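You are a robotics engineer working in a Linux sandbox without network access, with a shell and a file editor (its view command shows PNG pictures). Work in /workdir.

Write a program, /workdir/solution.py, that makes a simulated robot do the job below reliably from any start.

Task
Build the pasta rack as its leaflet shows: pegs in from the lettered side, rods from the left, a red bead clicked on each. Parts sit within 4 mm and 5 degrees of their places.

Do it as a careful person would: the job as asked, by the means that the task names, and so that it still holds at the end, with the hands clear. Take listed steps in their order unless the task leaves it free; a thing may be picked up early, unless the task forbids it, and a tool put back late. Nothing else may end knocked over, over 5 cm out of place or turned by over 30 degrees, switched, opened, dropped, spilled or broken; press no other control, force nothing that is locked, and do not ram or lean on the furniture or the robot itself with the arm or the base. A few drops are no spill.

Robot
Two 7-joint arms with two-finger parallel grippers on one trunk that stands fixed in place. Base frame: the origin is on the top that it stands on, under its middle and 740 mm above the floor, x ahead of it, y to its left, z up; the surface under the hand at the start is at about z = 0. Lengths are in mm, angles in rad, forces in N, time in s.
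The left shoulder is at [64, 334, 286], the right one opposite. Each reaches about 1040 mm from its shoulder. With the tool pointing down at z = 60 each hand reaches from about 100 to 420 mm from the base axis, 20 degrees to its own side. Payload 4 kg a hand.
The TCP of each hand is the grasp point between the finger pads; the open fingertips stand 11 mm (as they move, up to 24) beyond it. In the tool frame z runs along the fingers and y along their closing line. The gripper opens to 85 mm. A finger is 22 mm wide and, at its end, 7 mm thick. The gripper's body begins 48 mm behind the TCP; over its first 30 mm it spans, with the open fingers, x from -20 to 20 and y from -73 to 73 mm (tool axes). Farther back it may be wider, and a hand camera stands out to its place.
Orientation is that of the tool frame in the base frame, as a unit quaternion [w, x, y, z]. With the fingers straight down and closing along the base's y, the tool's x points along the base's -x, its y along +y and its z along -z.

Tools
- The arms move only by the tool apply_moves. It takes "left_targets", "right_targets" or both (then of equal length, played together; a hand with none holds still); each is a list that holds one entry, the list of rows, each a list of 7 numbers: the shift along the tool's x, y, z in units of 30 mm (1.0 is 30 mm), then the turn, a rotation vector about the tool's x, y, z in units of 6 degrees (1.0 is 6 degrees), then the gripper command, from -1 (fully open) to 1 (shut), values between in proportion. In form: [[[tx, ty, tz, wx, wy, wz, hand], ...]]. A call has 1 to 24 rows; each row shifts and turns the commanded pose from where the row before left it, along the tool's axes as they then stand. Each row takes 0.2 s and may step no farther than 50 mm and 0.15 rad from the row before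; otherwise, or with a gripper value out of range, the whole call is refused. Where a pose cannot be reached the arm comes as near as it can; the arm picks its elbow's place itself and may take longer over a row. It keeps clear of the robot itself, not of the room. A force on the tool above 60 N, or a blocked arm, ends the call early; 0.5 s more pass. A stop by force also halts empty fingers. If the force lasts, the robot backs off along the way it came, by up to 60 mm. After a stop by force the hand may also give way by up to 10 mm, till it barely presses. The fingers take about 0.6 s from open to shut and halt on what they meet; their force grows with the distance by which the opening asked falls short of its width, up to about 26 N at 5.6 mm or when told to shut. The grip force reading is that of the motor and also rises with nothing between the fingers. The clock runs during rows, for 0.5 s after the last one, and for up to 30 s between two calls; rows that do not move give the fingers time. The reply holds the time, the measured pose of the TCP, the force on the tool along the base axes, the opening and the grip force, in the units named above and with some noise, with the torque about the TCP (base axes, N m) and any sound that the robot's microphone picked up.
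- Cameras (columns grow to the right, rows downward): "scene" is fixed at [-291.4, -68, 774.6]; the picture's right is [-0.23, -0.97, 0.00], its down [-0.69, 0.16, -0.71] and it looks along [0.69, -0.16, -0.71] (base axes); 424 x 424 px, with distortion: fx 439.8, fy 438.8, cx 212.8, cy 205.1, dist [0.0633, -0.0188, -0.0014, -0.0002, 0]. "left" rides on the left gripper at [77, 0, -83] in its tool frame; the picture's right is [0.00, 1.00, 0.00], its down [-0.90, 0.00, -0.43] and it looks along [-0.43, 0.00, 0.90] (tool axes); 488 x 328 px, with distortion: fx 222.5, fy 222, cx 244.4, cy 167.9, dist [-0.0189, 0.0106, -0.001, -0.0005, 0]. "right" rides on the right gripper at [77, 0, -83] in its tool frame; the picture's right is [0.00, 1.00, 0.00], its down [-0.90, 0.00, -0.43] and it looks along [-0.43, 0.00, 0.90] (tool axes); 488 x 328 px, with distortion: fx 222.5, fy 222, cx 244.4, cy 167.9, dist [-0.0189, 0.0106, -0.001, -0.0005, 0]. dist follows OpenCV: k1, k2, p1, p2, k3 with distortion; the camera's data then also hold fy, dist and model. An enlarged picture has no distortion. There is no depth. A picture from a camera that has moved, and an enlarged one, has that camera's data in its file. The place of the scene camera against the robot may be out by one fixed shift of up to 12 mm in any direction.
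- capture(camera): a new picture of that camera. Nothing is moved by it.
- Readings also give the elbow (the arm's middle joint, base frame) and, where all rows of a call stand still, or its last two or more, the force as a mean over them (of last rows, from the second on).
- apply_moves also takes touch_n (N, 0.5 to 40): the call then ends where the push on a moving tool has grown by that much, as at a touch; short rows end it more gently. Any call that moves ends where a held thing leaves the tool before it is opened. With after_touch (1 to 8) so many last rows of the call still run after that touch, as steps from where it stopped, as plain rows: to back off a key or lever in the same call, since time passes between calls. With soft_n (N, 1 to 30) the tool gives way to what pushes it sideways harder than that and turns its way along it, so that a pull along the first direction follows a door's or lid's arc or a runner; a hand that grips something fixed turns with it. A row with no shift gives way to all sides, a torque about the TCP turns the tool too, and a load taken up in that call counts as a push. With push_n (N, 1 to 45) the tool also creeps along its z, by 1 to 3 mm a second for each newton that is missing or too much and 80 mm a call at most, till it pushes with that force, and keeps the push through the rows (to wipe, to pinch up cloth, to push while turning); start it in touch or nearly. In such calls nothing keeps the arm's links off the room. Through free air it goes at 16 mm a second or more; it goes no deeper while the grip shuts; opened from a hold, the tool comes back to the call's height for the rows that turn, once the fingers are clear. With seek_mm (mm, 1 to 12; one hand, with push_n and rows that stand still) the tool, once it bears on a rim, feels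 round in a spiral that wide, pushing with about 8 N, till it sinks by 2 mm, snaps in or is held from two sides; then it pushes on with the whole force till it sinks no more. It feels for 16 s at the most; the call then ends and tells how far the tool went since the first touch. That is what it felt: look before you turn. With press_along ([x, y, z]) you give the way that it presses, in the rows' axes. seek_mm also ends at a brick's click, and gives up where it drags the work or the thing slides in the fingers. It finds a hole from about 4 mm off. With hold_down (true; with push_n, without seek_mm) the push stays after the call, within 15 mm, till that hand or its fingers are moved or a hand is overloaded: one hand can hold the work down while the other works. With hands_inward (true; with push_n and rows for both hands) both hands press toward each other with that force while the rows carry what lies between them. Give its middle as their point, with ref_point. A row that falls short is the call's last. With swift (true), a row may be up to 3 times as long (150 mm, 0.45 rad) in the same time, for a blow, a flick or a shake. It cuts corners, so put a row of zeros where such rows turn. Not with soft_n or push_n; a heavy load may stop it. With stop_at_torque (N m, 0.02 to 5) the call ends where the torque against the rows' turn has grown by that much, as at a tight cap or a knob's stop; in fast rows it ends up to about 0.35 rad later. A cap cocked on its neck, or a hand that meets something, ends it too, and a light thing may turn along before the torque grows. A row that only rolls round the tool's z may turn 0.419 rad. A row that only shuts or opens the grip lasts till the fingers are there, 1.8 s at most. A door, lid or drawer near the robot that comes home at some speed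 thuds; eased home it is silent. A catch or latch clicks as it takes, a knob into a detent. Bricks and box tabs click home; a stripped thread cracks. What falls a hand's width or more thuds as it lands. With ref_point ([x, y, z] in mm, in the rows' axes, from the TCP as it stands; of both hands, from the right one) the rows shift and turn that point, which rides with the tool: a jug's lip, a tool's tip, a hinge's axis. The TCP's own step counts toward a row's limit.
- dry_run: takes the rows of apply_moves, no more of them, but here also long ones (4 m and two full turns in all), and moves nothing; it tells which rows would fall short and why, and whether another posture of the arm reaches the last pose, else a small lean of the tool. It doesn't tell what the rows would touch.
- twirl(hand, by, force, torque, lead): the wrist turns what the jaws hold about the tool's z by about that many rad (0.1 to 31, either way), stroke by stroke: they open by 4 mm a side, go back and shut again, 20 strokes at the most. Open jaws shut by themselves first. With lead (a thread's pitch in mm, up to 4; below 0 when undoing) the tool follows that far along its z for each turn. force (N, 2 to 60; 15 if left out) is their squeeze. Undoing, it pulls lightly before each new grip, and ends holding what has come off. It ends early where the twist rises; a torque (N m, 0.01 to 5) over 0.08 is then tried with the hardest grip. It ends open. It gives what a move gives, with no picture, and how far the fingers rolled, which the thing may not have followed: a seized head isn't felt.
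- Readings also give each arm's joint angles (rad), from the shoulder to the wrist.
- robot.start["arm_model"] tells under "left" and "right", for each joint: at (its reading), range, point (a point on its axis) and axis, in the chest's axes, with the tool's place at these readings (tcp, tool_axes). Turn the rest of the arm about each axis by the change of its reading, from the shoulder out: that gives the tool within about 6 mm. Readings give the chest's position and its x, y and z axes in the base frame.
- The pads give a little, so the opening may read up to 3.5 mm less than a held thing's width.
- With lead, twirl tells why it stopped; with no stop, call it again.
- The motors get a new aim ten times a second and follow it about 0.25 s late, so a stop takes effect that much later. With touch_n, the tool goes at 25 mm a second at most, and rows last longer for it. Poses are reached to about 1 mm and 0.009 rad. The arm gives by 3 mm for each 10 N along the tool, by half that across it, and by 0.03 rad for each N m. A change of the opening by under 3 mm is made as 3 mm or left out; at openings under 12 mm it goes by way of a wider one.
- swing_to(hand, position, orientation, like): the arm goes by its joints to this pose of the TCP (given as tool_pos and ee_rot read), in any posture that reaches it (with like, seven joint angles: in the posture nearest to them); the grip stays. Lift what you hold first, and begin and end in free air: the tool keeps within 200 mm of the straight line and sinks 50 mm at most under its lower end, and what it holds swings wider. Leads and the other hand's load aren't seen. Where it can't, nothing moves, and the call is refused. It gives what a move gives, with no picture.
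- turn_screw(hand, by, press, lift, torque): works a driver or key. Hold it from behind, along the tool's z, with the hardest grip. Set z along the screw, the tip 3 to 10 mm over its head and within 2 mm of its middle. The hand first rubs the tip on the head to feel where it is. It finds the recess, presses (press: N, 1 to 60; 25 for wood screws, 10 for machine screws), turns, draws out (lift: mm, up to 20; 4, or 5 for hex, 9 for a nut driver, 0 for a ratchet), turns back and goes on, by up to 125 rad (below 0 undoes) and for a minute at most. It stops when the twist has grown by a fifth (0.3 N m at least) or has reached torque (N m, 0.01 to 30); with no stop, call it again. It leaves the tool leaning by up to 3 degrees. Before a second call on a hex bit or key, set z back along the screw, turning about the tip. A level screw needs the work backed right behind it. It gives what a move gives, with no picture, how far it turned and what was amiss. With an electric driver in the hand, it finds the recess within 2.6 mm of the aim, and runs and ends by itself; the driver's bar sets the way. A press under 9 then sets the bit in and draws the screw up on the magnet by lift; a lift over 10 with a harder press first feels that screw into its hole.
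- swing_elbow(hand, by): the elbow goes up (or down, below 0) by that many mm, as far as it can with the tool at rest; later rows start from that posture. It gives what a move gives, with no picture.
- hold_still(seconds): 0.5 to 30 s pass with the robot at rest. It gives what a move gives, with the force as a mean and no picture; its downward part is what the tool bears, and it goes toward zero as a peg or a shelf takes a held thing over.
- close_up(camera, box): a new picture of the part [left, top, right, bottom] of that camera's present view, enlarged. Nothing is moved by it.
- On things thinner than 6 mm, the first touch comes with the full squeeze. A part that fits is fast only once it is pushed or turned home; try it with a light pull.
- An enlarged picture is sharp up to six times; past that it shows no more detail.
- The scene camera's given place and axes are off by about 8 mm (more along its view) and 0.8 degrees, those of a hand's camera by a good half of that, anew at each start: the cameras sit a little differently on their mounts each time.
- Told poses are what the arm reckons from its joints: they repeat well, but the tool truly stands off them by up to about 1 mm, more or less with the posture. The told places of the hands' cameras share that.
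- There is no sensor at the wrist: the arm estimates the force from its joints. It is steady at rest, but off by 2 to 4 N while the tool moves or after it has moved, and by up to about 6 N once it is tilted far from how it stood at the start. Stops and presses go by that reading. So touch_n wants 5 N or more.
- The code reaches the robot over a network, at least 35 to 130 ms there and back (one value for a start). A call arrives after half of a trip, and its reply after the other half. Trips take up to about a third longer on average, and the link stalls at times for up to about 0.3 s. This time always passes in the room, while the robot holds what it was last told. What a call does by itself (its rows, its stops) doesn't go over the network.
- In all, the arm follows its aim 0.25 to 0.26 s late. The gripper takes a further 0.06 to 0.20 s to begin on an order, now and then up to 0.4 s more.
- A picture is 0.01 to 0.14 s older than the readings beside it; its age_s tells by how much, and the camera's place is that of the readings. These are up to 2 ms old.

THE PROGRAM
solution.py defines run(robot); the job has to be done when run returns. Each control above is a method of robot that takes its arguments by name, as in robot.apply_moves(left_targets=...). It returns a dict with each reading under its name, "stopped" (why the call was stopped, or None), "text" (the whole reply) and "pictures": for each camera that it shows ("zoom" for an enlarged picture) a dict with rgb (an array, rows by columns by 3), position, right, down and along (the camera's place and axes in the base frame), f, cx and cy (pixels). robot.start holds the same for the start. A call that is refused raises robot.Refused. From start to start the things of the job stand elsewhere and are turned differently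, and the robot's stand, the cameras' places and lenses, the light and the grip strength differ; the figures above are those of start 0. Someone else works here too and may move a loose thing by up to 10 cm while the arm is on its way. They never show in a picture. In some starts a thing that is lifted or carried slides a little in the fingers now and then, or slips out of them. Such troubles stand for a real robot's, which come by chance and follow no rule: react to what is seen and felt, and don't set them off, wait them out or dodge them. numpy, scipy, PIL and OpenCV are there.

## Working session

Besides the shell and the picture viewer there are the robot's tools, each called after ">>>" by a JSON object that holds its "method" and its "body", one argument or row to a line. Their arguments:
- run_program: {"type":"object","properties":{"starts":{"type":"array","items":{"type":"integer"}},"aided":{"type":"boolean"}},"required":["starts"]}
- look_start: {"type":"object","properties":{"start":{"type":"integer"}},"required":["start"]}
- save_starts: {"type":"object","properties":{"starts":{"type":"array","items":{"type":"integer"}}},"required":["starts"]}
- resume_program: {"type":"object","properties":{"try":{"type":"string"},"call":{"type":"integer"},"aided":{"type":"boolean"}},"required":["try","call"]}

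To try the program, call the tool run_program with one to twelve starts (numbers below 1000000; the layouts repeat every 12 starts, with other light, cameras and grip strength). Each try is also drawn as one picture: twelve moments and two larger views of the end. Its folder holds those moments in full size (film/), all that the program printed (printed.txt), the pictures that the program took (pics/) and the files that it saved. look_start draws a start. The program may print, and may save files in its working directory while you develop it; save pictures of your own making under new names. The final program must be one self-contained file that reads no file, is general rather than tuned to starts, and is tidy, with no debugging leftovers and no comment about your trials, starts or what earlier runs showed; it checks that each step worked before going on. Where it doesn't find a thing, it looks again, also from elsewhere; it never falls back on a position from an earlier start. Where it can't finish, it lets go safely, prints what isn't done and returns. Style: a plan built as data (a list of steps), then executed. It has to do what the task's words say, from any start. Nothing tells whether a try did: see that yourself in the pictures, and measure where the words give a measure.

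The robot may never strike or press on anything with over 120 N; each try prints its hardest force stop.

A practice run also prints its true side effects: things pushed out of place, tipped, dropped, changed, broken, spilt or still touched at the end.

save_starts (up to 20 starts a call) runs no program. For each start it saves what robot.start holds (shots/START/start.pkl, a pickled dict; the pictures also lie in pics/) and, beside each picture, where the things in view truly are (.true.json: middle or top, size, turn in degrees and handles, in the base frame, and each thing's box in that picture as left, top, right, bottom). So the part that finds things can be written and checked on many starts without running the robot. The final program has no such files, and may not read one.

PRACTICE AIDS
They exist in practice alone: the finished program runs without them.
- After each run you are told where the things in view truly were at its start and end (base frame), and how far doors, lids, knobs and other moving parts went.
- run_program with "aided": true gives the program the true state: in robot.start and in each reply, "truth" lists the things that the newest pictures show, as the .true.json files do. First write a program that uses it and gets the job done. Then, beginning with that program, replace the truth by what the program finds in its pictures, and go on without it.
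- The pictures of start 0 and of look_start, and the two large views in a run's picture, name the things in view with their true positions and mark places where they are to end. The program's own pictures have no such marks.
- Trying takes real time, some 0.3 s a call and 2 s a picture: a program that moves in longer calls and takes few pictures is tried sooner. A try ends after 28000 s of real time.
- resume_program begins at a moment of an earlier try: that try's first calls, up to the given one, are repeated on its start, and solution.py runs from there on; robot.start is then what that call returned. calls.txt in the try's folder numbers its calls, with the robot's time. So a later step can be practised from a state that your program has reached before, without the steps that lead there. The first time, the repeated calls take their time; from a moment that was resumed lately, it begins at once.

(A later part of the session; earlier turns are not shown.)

View /tmp/m.png

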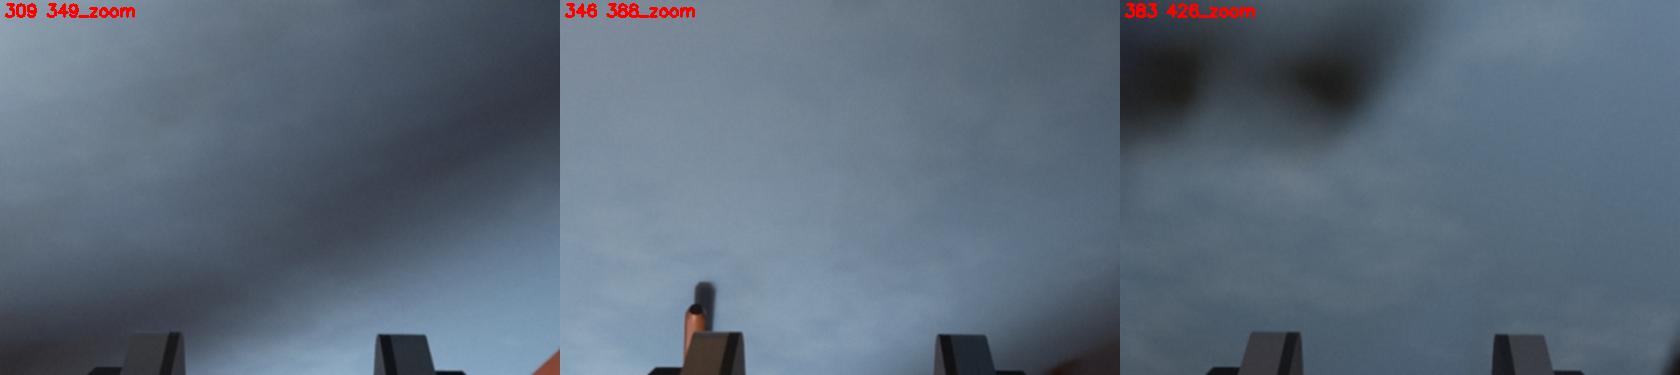

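```bash
cd /workdir; wc -l src/*.py; cat src/k_build.py
```

```text
    99 src/a_geometry.py
   126 src/b_shapes.py
    89 src/b_shapes2.py
   248 src/c_fit.py
   306 src/d_arms.py
   340 src/e_rig.py
   461 src/f_plan.py
   199 src/g_chart.py
   216 src/h_work.py
   244 src/i_survey.py
   429 src/j_fit.py
   335 src/k_build.py
  3092 total


# ------------------------------------------------------------------ carrying out the plan

ATTEMPTS = 12


class Builder:
    """Carries out the steps; each action raises Trouble unless it has seen that it worked."""

    def __init__(self, robot):
        self.rig = Rig(robot)
        self.surveyor, self.worker = Surveyor(self.rig), Worker(self.rig)
        self.fitter, self.planner = Fitter(self.worker), self.worker.planner
        self.rack, self.done, self.place = self.fitter.rack, [], None

    def loose(self, *kinds):
        return [thing for thing in self.rig.things if thing.kind in kinds and thing not in self.rack.values()]

    def to_do(self):
        return [step for step in PLAN if not any(step is past for past in self.done)]

    def keep_clear(self):
        return [] if self.place is None else [site(self.place, 60)]

    # the actions

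    def survey(self, step):
        self.surveyor.survey()

    def stand(self, step):
        """Clears a place at which the arms can do all steps, and stands the foot there."""
        if not self.loose("foot") or any(self.surveyor.missing(kinds) for kinds in STOCK):
            raise Trouble("not all parts are to be found")
        foot = self.loose("foot")[0]
        rehearsal = Rehearsal(self.planner, foot)
        if self.place is None:
            self.place = rehearsal.best_place()
        if self.place is None:
            raise Trouble("there is no place at which the rack can be built")
        for part, detour in itertools.islice(iter(lambda: rehearsal.clearing(self.place), None), 15):
            self.worker.move(part, detour)
        far, angle = apart(foot.T, self.place)
        if far > 10 or angle > 2:
            ways = rehearsal.ways_to_move(self.place, self.planner.picks(foot, self.rig.things, 12))
            if not ways or len(rehearsal.uncovered(self.place)) < len(rehearsal.parts):
                self.place = None
                raise Trouble("the foot can't be brought to its place")
            self.worker.move(foot, (*min(ways, key=lambda way: way[0])[1:], self.place))
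            self.surveyor.calibrate(foot, [], 2)
        self.rack["foot"] = foot

    def stand_anew(self):
        self.done = [past for past in self.done if past.name != "foot"]
        self.rack.clear()
        raise Trouble("the foot has left its place")

    def workable(self, T):
        """Whether, with the foot at T, all steps that are left have a way and the rack shuts no loose part in."""
        rehearsal, change = Rehearsal(self.planner, self.rack["foot"]), T @ inv(self.rack["foot"].T)
        things = rehearsal.fixed + [Thing(part.kind, change @ part.T) for part in self.rack.values()]
        return (all(self.planner.picks(part, things, 1) or not self.planner.picks(part, rehearsal.fixed, 1) for part in self.loose(*STANDOFF))
                and all(rehearsal.feasible(step, T) for step in self.to_do()[::-1] if step.seat is not None))

    def keep_workable(self, step):
        """Where the rack has been pushed so that the rest of the job can't be done, brings it back to where it can."""
        foot, rack = self.rack["foot"], list(self.rack.values())
        if np.less(apart(foot.T, self.place), (10, 2)).all() and Rehearsal(self.planner, foot).feasible(step, foot.T):
            return
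        for _ in range(3):
            note("off place", np.round(apart(foot.T, self.place), 1))
            if self.workable(foot.T):
                self.place = foot.T
                return
            if len(rack) == 1:
                self.stand_anew()
            places = (moved(self.place, far * way) for far in (0, 30, 60) for way in (circle(1)[::3] if far else [X]))
            found = next(((T, *way) for T in places for way in [self.planner.dragging(rack, T)] if way and self.workable(T)), None)
            note("drag to", found and untwist(found[0]))
            if not found:
                return
            self.worker.drag(rack, *found)
            self.check()

    def make_sure(self, part):
        """Looks again which way round a part lies; where its neighbours hide that, after moving it into the open."""
        self.surveyor.study(part)
        detour = not part.sure and self.planner.detour(part, self.keep_clear() + [Thing(part.kind, part.T)])
        if detour:
            self.worker.move(part, detour)
            self.surveyor.study(part)
        part.sure = True

    def hemming(self, part):
        """The loose neighbours that keep the fingers from a part, alone or together."""
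        neighbours, freeing = sorted((t for t in self.loose(*STANDOFF) if t is not part), key=lambda t: -overlap(t, part))[:4], []
        for group in (set(group) for count in range(4) for group in itertools.combinations(neighbours, count)):
            if not any(smaller <= group for smaller in freeing) and self.planner.picks(part, [t for t in self.rig.things if t not in group], 1):
                freeing.append(group)
        return list(dict.fromkeys(t for group in freeing for t in neighbours if t in group))

    def detours(self, step, parts):
        """Moves that may bring a part within reach of its seat: shifting it, tipping it over, or shifting what hems it in."""
        rig, planner, rack = self.rig, self.planner, list(self.rack.values())
        for part in parts:
            yield part, planner.staging(step, self.fitter.seat(step), part, rig.things, rack, self.keep_clear())
        for part in parts:
            for grasp, rest in tippings(part.kind, part.T) if part.kind in ("bar", "bead") else ():
                picks = planner.picks(part, rig.things, choices=[grasp])
                yield part, picks and planner.staging(step, self.fitter.seat(step), part, rig.things, rack, self.keep_clear(), picks, rest)
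        for part in parts:
            for neighbour in self.hemming(part):
                yield neighbour, planner.detour(neighbour, self.keep_clear() + [Thing(t.kind, t.T) for t in (part, neighbour)])
        for part in parts:
            yield part, planner.detour(part, self.keep_clear() + [Thing(part.kind, part.T)])

    def fetch(self, step):
        """Takes a part so that it can go straight to its seat; where none lies handy, first shifts one, or its neighbour."""
        for _ in range(4):
            parts, target, rack = self.loose(step.kind), self.fitter.seat(step), list(self.rack.values())
            if not parts:
                raise Trouble("no %s is to be found" % step.kind)
            for part in parts:
                if not part.sure:
                    self.make_sure(part)
            found = [(*way, part) for part in parts for way in [self.planner.direct(step, target, part, self.rig.things, rack)] if way]
            if found:
                _, pick, T, grasp, part = min(found, key=lambda entry: entry[0])
                note("fetch " + step.name, (pick.hand, grasp.tilt, grasp.G[:3, 3].round(), part.middle.round()))
                self.worker.take(part, pick, T, grasp)
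                return pick.hand, grasp
            part, detour = next((entry for entry in self.detours(step, parts) if entry[1]), (None, None))
            if not detour:
                break
            self.worker.move(part, detour)
        self.rig.things = [thing for thing in self.rig.things if thing not in parts]
        self.rig.dead_ends.clear()
        raise Trouble("no %s can be brought to its seat" % step.kind)

    def fit_part(self, step, insert):
        """Brings a part before its seat, has it inserted, lets go of it and looks whether it stays."""
        rig = self.rig
        self.keep_workable(step)
        if step.action == "feed":
            way, grasp = self.fitter.regrip(step)
        else:
            hand, grasp = self.fetch(step)
            way = self.fitter.approach(step, hand, grasp)
        rig.busy = {way.hand}
        self.planner.failed.append(manner(way.hand, grasp))
        insert(step, way.hand, way.trail)
        self.planner.failed.clear()
        rig.busy, self.rack[step.name], self.worker.in_hand = set(), rig.load[way.hand][0], None
        self.done.append(step)
        if step.kind == "rod":
            self.worker.release(way.hand, grasp.opening, 55 * Z)
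        else:
            self.worker.release(way.hand, grasp.width + GAPE / 2, -45 * rig.aim[way.hand][:3, 2])
        self.inspect([step])

    def sink(self, step):
        self.fit_part(step, self.fitter.sink)

    def thread(self, step):
        self.fit_part(step, self.fitter.thread)

    feed = thread

    def pin(self, step):
        self.fit_part(step, self.fitter.pin)

    def click(self, step):
        self.inspect([past for past in self.done if past.name in step.mates and past.action == "feed"])
        self.fit_part(step, self.fitter.click)

    def sightings(self, step):
        """For one view of a fitted part after another, whether it shows there in its seat; views that hide it don't count."""
        sightings = (self.fitter.see_part(step, view) for view in self.surveyor.views_of(self.rack[step.name]))
        return (seen for seen in sightings if seen is not None)

    def gone(self, step):
        """Whether a fitted part has left its seat: two views that should show it there don't, even with the rack found anew."""
        for again in (False, True):
            if again:
                self.surveyor.find_rack(self.rack["foot"], list(self.rack.values()))
            misses = 0
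            for seen in self.sightings(step):
                if seen:
                    return False
                misses += 1
            if misses < 2:
                return False
        return True

    def adopt(self, step):
        """Looks for a part that is nowhere on the table in the step's seat, and takes the step as done if it shows there twice."""
        steps = [s for s in FITTINGS if s.name == step.name]
        part = self.rack[step.name] = Thing(step.kind, self.fitter.seat(steps[-1]))
        self.rig.things.append(part)
        found = False
        try:
            found = len(list(itertools.islice(filter(None, self.sightings(steps[-1])), 2))) == 2
        finally:
            note("adopt " + step.name, found)
            if not found:
                self.rig.things.remove(self.rack.pop(step.name))
        if found:
            self.done += steps[:1] if step.kind == "rod" and self.fitter.lacks(steps[-1]) > CREEP else steps

    def inspect(self, steps):
        """Looks for the parts of these steps, unless they bear others.

        One that is gone counts as lost, and its steps as not done; a rod that has crept back is to be fed again.
        """
        amiss = []
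        for step in steps[::-1]:
            if any(step.name in past.mates for past in self.done):
                continue
            if self.gone(step):
                self.rig.things.remove(self.rack.pop(step.name))
                self.done = [past for past in self.done if past.name != step.name]
            elif step.action == "feed" and self.fitter.lacks(step) > CREEP:
                self.done = [past for past in self.done if past is not step]
            else:
                continue
            amiss.append(step.name)
        if amiss:
            raise Trouble("not in its seat: " + ", ".join(amiss))

    def true_up(self, step):
        """Looks the finished rack over, and spreads its cross bars if pressing the beads home has left the posts leaning inward."""
        for name in (*BARS, *BARS, None):
            self.check()
            marks = np.vstack([carry(self.rack[bar].T, corners(SHAPES["bar"])) for bar in BARS])
            first, last = self.fitter.narrowing(self.surveyor.peer(marks, (280, 340, 400), slopes=(75, 89)))
            note("narrowing", (first.round(1), last.round(1)))
            if max(first, last) < (1 if name else 3):
                return
            if name:
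                self.fitter.spread(name, BAR_HOLES[3 if last > first else 1] / 2)
        raise Trouble("the posts lean inward")

    def check(self):
        """Looks the whole rack over, as far as it is built; a bare foot that was moved is to be stood up anew."""
        foot = self.rack["foot"]
        if not any(self.fitter.see_foot(view) for view in self.surveyor.views_of(foot)):
            self.surveyor.find_rack(foot, list(self.rack.values()))
            if len(self.rack) == 1:
                self.stand_anew()
        self.inspect(list({past.name: past for past in self.done if past.seat is not None}.values()))

    # mending

    def unload(self, hand, step):
        """Frees a hand of its load: a half threaded rod stays in its bar, anything else goes back on the table."""
        rig, (part, H) = self.rig, self.rig.load[hand]
        part.T = rig.sighted(hand) @ H
        if rig.opening(hand) < 3:
            rig.load[hand] = None
            return
        if step.seat is not None and part.kind == step.kind:
            self.fitter.back_out(step, hand)
        if part in self.rack.values():
            self.worker.release(hand, rig.opening(hand) + GAPE, 55 * Z)
        else:
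            detour = self.planner.detour(part, [] if part.kind == "foot" else self.keep_clear(), picks=[self.worker.taken[hand]])
            if not detour:
                raise Trouble("there is no place for the %s" % part.kind)
            part.sure = part.kind not in TELLS
            self.worker.put(hand, detour[3], detour[2])

    def let_go(self, step):
        rig = self.rig
        rig.busy = set()
        for hand in HANDS:
            if rig.load[hand]:
                self.unload(hand, step)
            elif 3 < rig.opening(hand) < 70 and rig.asked[hand] == 0:
                rig.grip(hand, rig.opening(hand) + GAPE)
            self.worker.withdraw(hand)

    def recover(self, step):
        """After a trouble: frees the hands, and finds out anew where the parts are."""
        rig = self.rig
        self.let_go(step)
        if self.done:
            lost = [thing for thing in rig.things if thing is self.worker.in_hand or thing.kind == "unknown"]
            rig.things, self.worker.in_hand = [thing for thing in rig.things if thing not in lost], None
            if lost or any(self.surveyor.missing(kinds) for kinds in STOCK):
                near = [*self.loose("foot"), *self.rack.values(), *lost]
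                self.surveyor.recount(near[-1].middle if near else 340 * X, self.loose("foot", *STANDOFF))
        if "foot" in self.rack:
            self.check()
            step = self.to_do()[0]
            if step.seat is not None and step.name not in self.rack and any(step.kind in self.surveyor.missing(kinds) for kinds in STOCK):
                self.adopt(step)

    def build(self):
        """Goes through the plan, mending what goes wrong, till all is done or a step has failed too often."""
        failures, shaken = Counter(), False
        while self.to_do() and max(failures.values(), default=0) < ATTEMPTS:
            step = self.to_do()[0]
            try:
                if shaken:
                    self.recover(last)
                shaken, last = False, step
                step = self.to_do()[0]
                note("STEP %s %s" % (step.name, step.action), self.rig.reading["clock"])
                getattr(self, step.action)(step)
                if step.seat is None:
                    self.done.append(step)
                self.rig.dead_ends.clear()
            except Exception as trouble:
                print("%s: %s" % (step.name, trouble))
                note("TROUBLE", str(trouble) if isinstance(trouble, Trouble) else "CRASH " + __import__("traceback").format_exc())
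                failures[step.name] += 1
                shaken = True

    def finish(self):
        """Lets go of everything, takes the hands clear and tells what is left undone."""
        left = self.to_do()
        tasks = [lambda: self.let_go(left[0] if left else PLAN[-1])] + [lambda hand=hand: self.rig.park(hand) for hand in HANDS if self.done]
        for task in itertools.islice(tasks, 9):
            try:
                task()
            except Exception as trouble:
                print("clearing the hands: %s" % trouble)
                tasks.append(task)
        print("Not done: " + ", ".join(dict.fromkeys(step.name for step in left)) if left else "The rack is built.")


def run(robot):
    builder = Builder(robot)
    builder.build()
    builder.finish()
```

```bash
cd /workdir; sed -n 1,330p src/j_fit.py
```

```text
# ------------------------------------------------------------------ fitting the parts

NUDGES = ((0, 0), (0, 0), (2, 0), (-2, 0), (0, 1.3), (0, -1.3), (3.5, 0), (-3.5, 0))
FOOT_STAYS = (2, 2, 0, 0, 0, 1)
POST_SWAYS = (0.5, 0.5, 0.5, 0.8, 0.8, 1)
BAR_SWAYS = (3, 3, 0.8, 0.7, 0.7, 1.2)
SEATED = {"post": (0.5, 0.5, 1.5, 0.8, 0.8, 1), "peg": (0.8, 0.8, 2, 1, 1, 0), "bar": BAR_SWAYS,
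          "rod": (1, 1, 3, 0.6, 1.2, 0), "bead": (1, 1, 2, 1, 1, 0)}
ROD_SAG = (52, 56, 88, 94, 116, 122), (0, -2.6, -2.6, 0, 0, 2.7)
ROD_STRAYS, CREEP, ASTRAY = (3, 3, 3, 0.5, 1.2, 0.5), 15.0, 10.0
BAR_FROM_ABOVE, POST_PLAY = (4, 3, 4, 0.7, 0.7, 1.2), 3.8


def look_alike(H, slid, pinch, lens):
    """A held rod's pose if it had slid so far, and swung just so that its tip shows at the same place in the hand's camera."""
    tip = carry(H, ROD_SHAFT * Z)
    across = np.cross(Y, tip - lens[:3, 3])
    swung = -slid * (H[:3, 2] @ across) / (np.cross(Y, tip + slid * H[:3, 2] - pinch[:3, 3]) @ across)
    return pinch @ turn(Y, np.degrees(swung)) @ inv(pinch) @ H @ shift(z=slid)


def hanging(middle, behind):
    """The pose of a rod whose head is so far behind the middle of its hole in the left bar."""
    return middle @ turn(Y, np.interp(behind, *ROD_SAG)) @ shift(z=-behind)


class Fitter:
    """Brings a held part into its seat on the rack."""

    def __init__(self, worker):
        self.worker, self.rig, self.planner = worker, worker.rig, worker.planner
        self.rack = {}
        self.seats = {step.name: step.seat for step in FITTINGS}

    def seat(self, step):
        """Where a part belongs, going by where its mates were last seen."""
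        mates = [self.rack[name].T for name in step.mates]
        nominal = self.rack["foot"].T @ step.seat
        if step.kind == "bar":
            return mates[0] @ shift(z=POST_LENGTH - BAR_SINK)
        if step.kind in ("rod", "bead"):
            left, right = (self.hole(step, name)[:3, 3] for name in BARS)
            hole, x = (left, -SOCKET_X) if step.kind == "rod" else (right, SOCKET_X)
            return facing(hole, right - left, nominal[:3, 0]) @ shift(z=step.seat[0, 3] - x + BAR_SIDE)
        return nominal

    def goal(self, step, hand, short=0.0):
        """The tool's pose that holds the part so far short of its seat."""
        return self.seat(step) @ pose(-step.way * short) @ inv(self.rig.load[hand][1])

    def short(self, step, hand):
        """How far the held part is from its seat, along its way in."""
        return -(inv(self.seat(step)) @ self.rig.sighted(hand) @ self.rig.load[hand][1])[:3, 3] @ step.way

    def approach(self, step, hand, grasp):
        """Brings a held part before its seat, spun as little as may be from what was planned."""
        rig, (part, H) = self.rig, self.rig.load[hand]
        choices = [(spin, inv(H @ spin)) for spin in sorted(alike(step.kind, pose()), key=lambda spin: -spin[0, 0])]
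        if np.less(apart(inv(H), grasp.G), (3, 4)).all():
            choices.insert(1, (pose(), grasp.G))
        for spin, G in choices:
            way = self.planner.fit_way(step, hand, grasp._replace(G=G), self.seat(step), rig.things, list(self.rack.values()),
                                       rig.fixed(hand), rig.joints(hand))
            if way:
                break
        else:
            raise Trouble("no way to the seat of the %s" % step.name)
        rig.load[hand], self.worker.grasped[hand] = (part, H @ spin), self.worker.grasped[hand] @ spin
        rig.travel(way)
        if step.kind == "peg":
            self.worker.mind_ground(hand, way.poses[0][:3, 3])
        return way

    def eye_socket(self, step, hand):
        """Holds the part before its socket and measures both."""
        rig, foot = self.rig, self.rack["foot"]
        rig.slide(hand, self.goal(step, hand, step.depth + STANDOFF[step.kind]), step=10)
        view = rig.look(hand, carry(foot.T, [(step.seat[0, 3] + x, y, z) for x in (-30, 30) for y in (-50, 35) for z in (18, 80)]))
        if not self.worker.measure(view, foot, FOOT_STAYS):
            raise Trouble("the foot is not where it was")
        self.worker.measure_held(hand, view)

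    def eye_post(self, step, hand):
        """Holds the bar beside the top of its post and measures both."""
        rig, post = self.rig, self.rack[step.mates[0]]
        top = post.T @ shift(z=POST_LENGTH)
        marks = carry(top, [(x, y, z) for x in (-12, 12) for y in (-18, 18) for z in (0, -30)])
        above = self.goal(step, hand, step.depth + 15)
        beside = [moved(above, top[:3, :2] @ (x * np.sign(step.seat[0, 3]), y)) for x in (48, 62) for y in range(-90, 91, 15)]
        rig.slide(hand, max(beside, key=lambda T: rig.would_see(hand, carry(inv(T), marks), rig.opening(hand), rig.load[hand]).sum()
                            - apart(T, above)[0] / 200), step=15)
        view = rig.look(hand, marks, 20)
        if not self.worker.measure(view, post, POST_SWAYS, self.rack["foot"].T @ self.seats[step.mates[0]]):
            raise Trouble("the %s is not where it was" % step.mates[0])
        self.worker.measure_held(hand)
        rig.slide(hand, self.goal(step, hand, step.depth + 12), step=12)

    def before(self, step, hand, short, nudge):
        """Brings the part's leading end into line, so far short of its seat, but for a nudge across and along the closing line."""
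        rig, goal, way = self.rig, self.goal(step, hand, short), self.seat(step)[:3, 2]
        lead = carry(rig.load[hand][1], {"peg": PEG_SHANK, "rod": ROD_SHAFT}.get(step.kind, 0) * Z)
        across = unit(np.cross(way, goal[:3, 1])) if abs(way @ goal[:3, 1]) < 0.7 else goal[:3, 0]
        return rig.settle(hand, moved(goal, nudge[0] * across + nudge[1] * np.cross(across, way)), lead)

    def at_home(self, step, hand, short):
        """Whether a held post or bar that stopped so far short has gone home; a bar may have given way in the fingers instead."""
        if step.kind == "post" or short >= 2:
            return step.kind == "post" and short < 8
        self.worker.measure_held(hand)
        return self.short(step, hand) < 4 and apart(self.seat(step), self.rig.sighted(hand) @ self.rig.load[hand][1])[1] < 4

    def sink(self, step, hand, trail):
        """Lowers a post or bar gently into its seat, and starts afresh where it meets the rim."""
        rig, eye = self.rig, self.eye_socket if step.kind == "post" else self.eye_post
        for nudge in NUDGES:
            eye(step, hand)
            way = self.seat(step)[:3, :3] @ step.way
            start = self.before(step, hand, step.depth + 3, nudge)
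            for touch in (9, 14):
                rig.slide(hand, moved(start, way * (step.depth + 7)), step=3, touch_n=touch)
                short = self.short(step, hand)
                note("sink %.1f" % short, rig, hand)
                if not 2 <= short <= step.depth - 4:
                    break
            if self.at_home(step, hand, short):
                return
            rig.slide(hand, moved(start, -way * 9), step=6)
        raise Trouble("the %s does not go in" % step.name)

    def track(self, hand):
        foot = self.rack["foot"]
        return self.see_foot(self.rig.look(hand, carry(foot.T, corners(foot.shape)), 40))

    def see_foot(self, view):
        """Measures the foot in a view; what stands on it is taken to have moved with it."""
        foot = self.rack["foot"]
        was = foot.T
        seen = self.worker.measure(view, foot, FOOT_STAYS)
        for name, part in self.rack.items():
            followed = foot.T @ inv(was) @ part.T
            strays = [np.linalg.norm(T[:3, 3] - (foot.T @ self.seats.get(name, pose()))[:3, 3]) for T in (followed, part.T)]
            part.T = followed if part is not foot and strays[0] < strays[1] + 1 else part.T
        return seen

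    def hole(self, step, name):
        return self.rack[name].T @ shift(-BAR_SIDE, step.seat[1, 3], BAR_HOLE_Z)

    def eye_bar(self, hand, name, more=np.zeros((0, 3))):
        """Measures a cross bar in a picture that also shows some more points."""
        bar = self.rack[name]
        view = self.rig.look(hand, np.vstack([carry(bar.T, corners(bar.shape)), more]), 25)
        if not self.worker.measure(view, bar, BAR_SWAYS, self.rack["foot"].T @ self.seats[name], BAR_HOLE_Z * Z):
            raise Trouble("the %s is not where it was" % name)
        return view

    def mouth(self, step):
        """How far a peg or rod is from its seat when its tip reaches the hole."""
        if step.kind == "peg":
            return step.depth
        return ROD_SHAFT - (inv(self.seat(step)) @ self.hole(step, step.mates[0]))[2, 3]

    def eye_hole(self, step, hand):
        """Measures what the held peg or rod is to go into."""
        if step.kind == "rod":
            return self.eye_bar(hand, step.mates[0], carry(self.seat(step), [(0, 0, ROD_SHAFT - self.mouth(step) - 50)]))
        if not self.track(hand):
            raise Trouble("the foot is not where it was")

    def eye_rod(self, step, hand, own, avoid):
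        """Measures the held rod against its bar, in the hand's own view and from aside with the other hand's camera."""
        rig, helper, name = self.rig, other(hand), step.mates[0]
        bar, hole, (rod, H) = self.rack[name], self.hole(step, name), rig.load[hand]
        rod.T = rig.sighted(hand) @ H
        marks = np.vstack([carry(rod.T, [(0, 0, ROD_SHAFT), (0, 0, ROD_SHAFT - 35)]), carry(bar.T, [(0, y, BAR_HEIGHT) for y in (-105, 105)])])

        def dislike(axes, along):
            x, y, z = (along @ hole[:3, :3]).T
            return 3 * abs(abs(y) - 0.75) + abs(x) + 100 * ((x < -0.55) | (abs(y) < 0.45))

        if not rig.watch(helper, marks, (240, 300), slopes=(30, 40, 55), avoid=avoid, dislike=dislike):
            return
        aside = rig.look(helper, np.vstack([carry(bar.T, corners(bar.shape)), marks]), 25)
        aside.slack = Loose(pose(), (3, 3, 3, 0.3, 0.3, 0.3))
        sight = Sight(aside, bar.shape, lambda: aside.of(bar.T), self.worker.screens(aside, bar))
        matched, tool = fit([sight], [aside.slack]), rig.sighted(hand)
        note("aside", "bar", sight, aside.slack, matched)

        def sights(loose):
            return [Sight(view, rod.shape, lambda view=view: view.of(tool @ loose.T), self.worker.screens(view, rod)) for view in (own, aside)]

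        pinch = self.worker.pinch[hand]
        guesses = [(0.02 * abs(pitch), Loose(H, ROD_STRAYS, pinch, (0, 0, 0, 0, pitch, 0))) for pitch in (0, -1.5, 1.5, -3, 3)]
        guesses += [(0.04, Loose(look_alike(H, slid, pinch, rig.lens[hand]), ROD_STRAYS, pinch)) for slid in (-4, 4, -8, 8, -13, 13)]
        held, result = best_fit(sights, guesses, 0.8)
        note("own", "rod", sights(held)[0], held, result); note("aside", "rod", sights(held)[1], held, result)
        note("tip shift", carry(inv(hole) @ tool @ held.T, ROD_SHAFT * Z) - carry(inv(hole) @ tool @ H, ROD_SHAFT * Z))
        if matched.good and result.good:
            rig.load[hand], self.worker.grasped[hand] = (rod, held.T), held.T

    def upright(self, step, hand):
        """Measures what a peg or rod is going into, and tells whether that still stands as it should."""
        try:
            self.eye_hole(step, hand)
        except Trouble:
            return False
        return abs(self.rack[step.mates[0]].T[2, 0]) < np.radians(1.8)

    def advance(self, step, hand, start):
        """Pushes a peg or rod in from 3 mm before its hole, and tells whether it went in or pushed the rack along."""
        way, stride, inside = self.seat(step)[:3, 2], 15, -3
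        for _ in range(8):
            start = moved(start, stride * way)
            self.rig.slide(hand, start, step=4, touch_n=10)
            note("pushed", self.rig, hand); step.kind == "peg" and note("other", self.rig.force(other(hand)))
            if not self.upright(step, hand):
                return False
            short = self.short(step, hand)
            note("inside", np.array([inside + stride, self.mouth(step) - short, short]))
            if self.mouth(step) - short < inside + stride - 6.5:
                return False
            if short < 1.5 or stride < 8:
                return short < 6
            inside = self.mouth(step) - short
            stride = min(short, 42 if inside > 18 else 13)
        return False

    def thread(self, step, hand, trail):
        """Feeds a peg or rod into its hole. The rack is too light for the arm to feel a miss, so the camera watches."""
        rig = self.rig
        for attempt, nudge in enumerate(NUDGES):
            if step.action == "thread" or attempt:
                self.track(hand)
            rig.slide(hand, rig.trimmed(hand, self.goal(step, hand, self.mouth(step) + STANDOFF[step.kind])), step=6, touch_n=10)
            view = self.eye_hole(step, hand)
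            as_taken = self.worker.measure_held(hand, view, step.action == "feed")
            if step.kind == "rod" and (attempt == 1 or not as_taken):
                self.eye_rod(step, hand, view, rig.body(hand, trail[::2]))
            start = self.before(step, hand, self.mouth(step) + 3, nudge)
            if self.advance(step, hand, start):
                return
            rig.slide(hand, moved(start, -9 * self.seat(step)[:3, 2]), step=4)
            self.eye_hole(step, hand)
        raise Trouble("%s does not go into the %s" % (step.name, step.mates[0]))

    def steady(self, post, helper, avoid):
        """Has the helper's shut fingertips bear down on a post, and tells whether there is a way to.

        The arm gives twice as much along the tool as across it, so it moves aslant to push straight down.
        """
        rig = self.rig
        way = self.planner.pressing(helper, facing(carry(post.T, POST_LENGTH * Z), -Z, X), rig.things, avoid)
        if way:
            rig.arrive(way, 0)
            at = rig.trimmed(helper, way.poses[1])
            down = unit(-Z - at[:3, 2] * at[2, 2])
            rig.slide(helper, moved(at, -7 * down), step=10)
            if rig.slide(helper, moved(at, 7 * down), step=1.5, touch_n=7):
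                note("touched", rig, helper)
                rig.play({helper: rig.rows(helper, [rig.aim[helper]], 5, 6)}, push_n=20, hold_down=True, press_along=(down @ at[:3, :3]).tolist())
            note("steadied", rig, helper)
        return bool(way)

    def pin(self, step, hand, trail):
        """Threads a peg and pushes it home, while the other hand keeps the light foot from sliding."""
        rig, helper = self.rig, other(hand)
        self.track(hand)
        steadied = self.steady(self.rack[step.mates[1]], helper, rig.body(hand, trail[::2]))
        try:
            self.thread(step, hand, trail)
            rig.slide(hand, moved(rig.aim[hand], 5 * self.seat(step)[:3, 2]), step=1.5, touch_n=7)
            note("home", rig, hand); note("   other", rig, helper)
        finally:
            if steadied:
                rig.slide(helper, moved(rig.aim[helper], 40 * Z), step=6)

    def hang(self, step):
        """Reckons with a partly threaded rod's hanging askew in the left bar, and gives the pose of the hole's middle."""
        rod, middle = self.rack[step.name], self.seat(step._replace(seat=self.seats[step.name])) @ shift(z=BAR_SIDE)
        rod.T = hanging(middle, -(inv(middle) @ rod.T)[2, 3])
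        return middle

    def regrip(self, step):
        """Grips a half threaded rod beyond the left bar."""
        rig, rod = self.rig, self.rack[step.name]
        middle = self.hang(step)
        found = self.planner.feeding(rod, self.seat(step), rig.things)
        if not found:
            raise Trouble("no way to feed %s home" % step.name)
        way, grasp = found
        hand = way.hand
        rig.arrive(way, grasp.opening)
        view = rig.look(hand, carry(rod.T, [(0, 0, ROD_SHAFT + 10), (0, 0, ROD_SHAFT - 100)]), 25)
        if not self.worker.measure(view, rod, (0, 1, 2, 1, 0, 0), rod.T, carry(inv(rod.T), middle[:3, 3]), ASKEW):
            raise Trouble("%s is not where it was" % step.name)
        at = rig.trimmed(hand, rod.T @ grasp.G)
        rig.slide(hand, moved(at, 25 * Z), step=15)
        if rig.slide(hand, at, step=5, touch_n=10):
            rig.slide(hand, moved(at, 55 * Z))
            raise Trouble("the fingers met something on their way to %s" % step.name)
        self.worker.close(hand, rod, grasp)
        return way, grasp

    def back(self, step, helper, avoid):
        """Sets the helper's shut fingertips against the rod's head, far enough to take up the left post's play."""
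        rig, rod, feed = self.rig, self.rack[step.mates[0]], step._replace(kind="rod", seat=self.seats[step.mates[0]])
        way = self.planner.pressing(helper, rod.T @ shift(z=-ROD_HEAD), rig.things, avoid)
        if not way:
            raise Trouble("no way to hold %s against its bead" % step.mates[0])
        G = inv(rod.T) @ way.poses[1]
        rig.arrive(way, 0)
        self.eye_bar(helper, "left cross bar")
        rod.T = self.seat(feed)
        rod.T = rod.T @ shift(z=max((inv(rod.T) @ self.rack["foot"].T @ feed.seat)[2, 3] + 3, 0.5))
        rig.slide(helper, rig.trimmed(helper, rod.T @ shift(z=-15) @ G), step=10)
        rig.slide(helper, rig.trimmed(helper, rod.T @ G), step=3, touch_n=8)
        note("backed", rig, helper)
        self.eye_bar(helper, "left cross bar")

    def press(self, step, hand):
        """Presses a bead that sits on its rod's tip till it snaps, while the other hand holds its ground; tells whether it did."""
        rig, helper, along = self.rig, other(hand), self.seat(step)[:3, 2]
        ground = rig.tool(helper)[:3, 3]
        for _ in range(14):
            if "snap" in rig.heard or rig.force(hand) @ along > 45 or self.short(step, hand) < -9:
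                break
            yielded = np.clip((ground - rig.tool(helper)[:3, 3]) @ along, -1.2, 1.2)
            rig.play({h: rig.rows(h, [moved(rig.aim[h], along * (sign * 1.5 + yielded))], 5, 2) for h, sign in ((hand, -1), (helper, 1))})
            note("press %.1f" % self.short(step, hand), rig, hand); note("   other", rig, helper)
```

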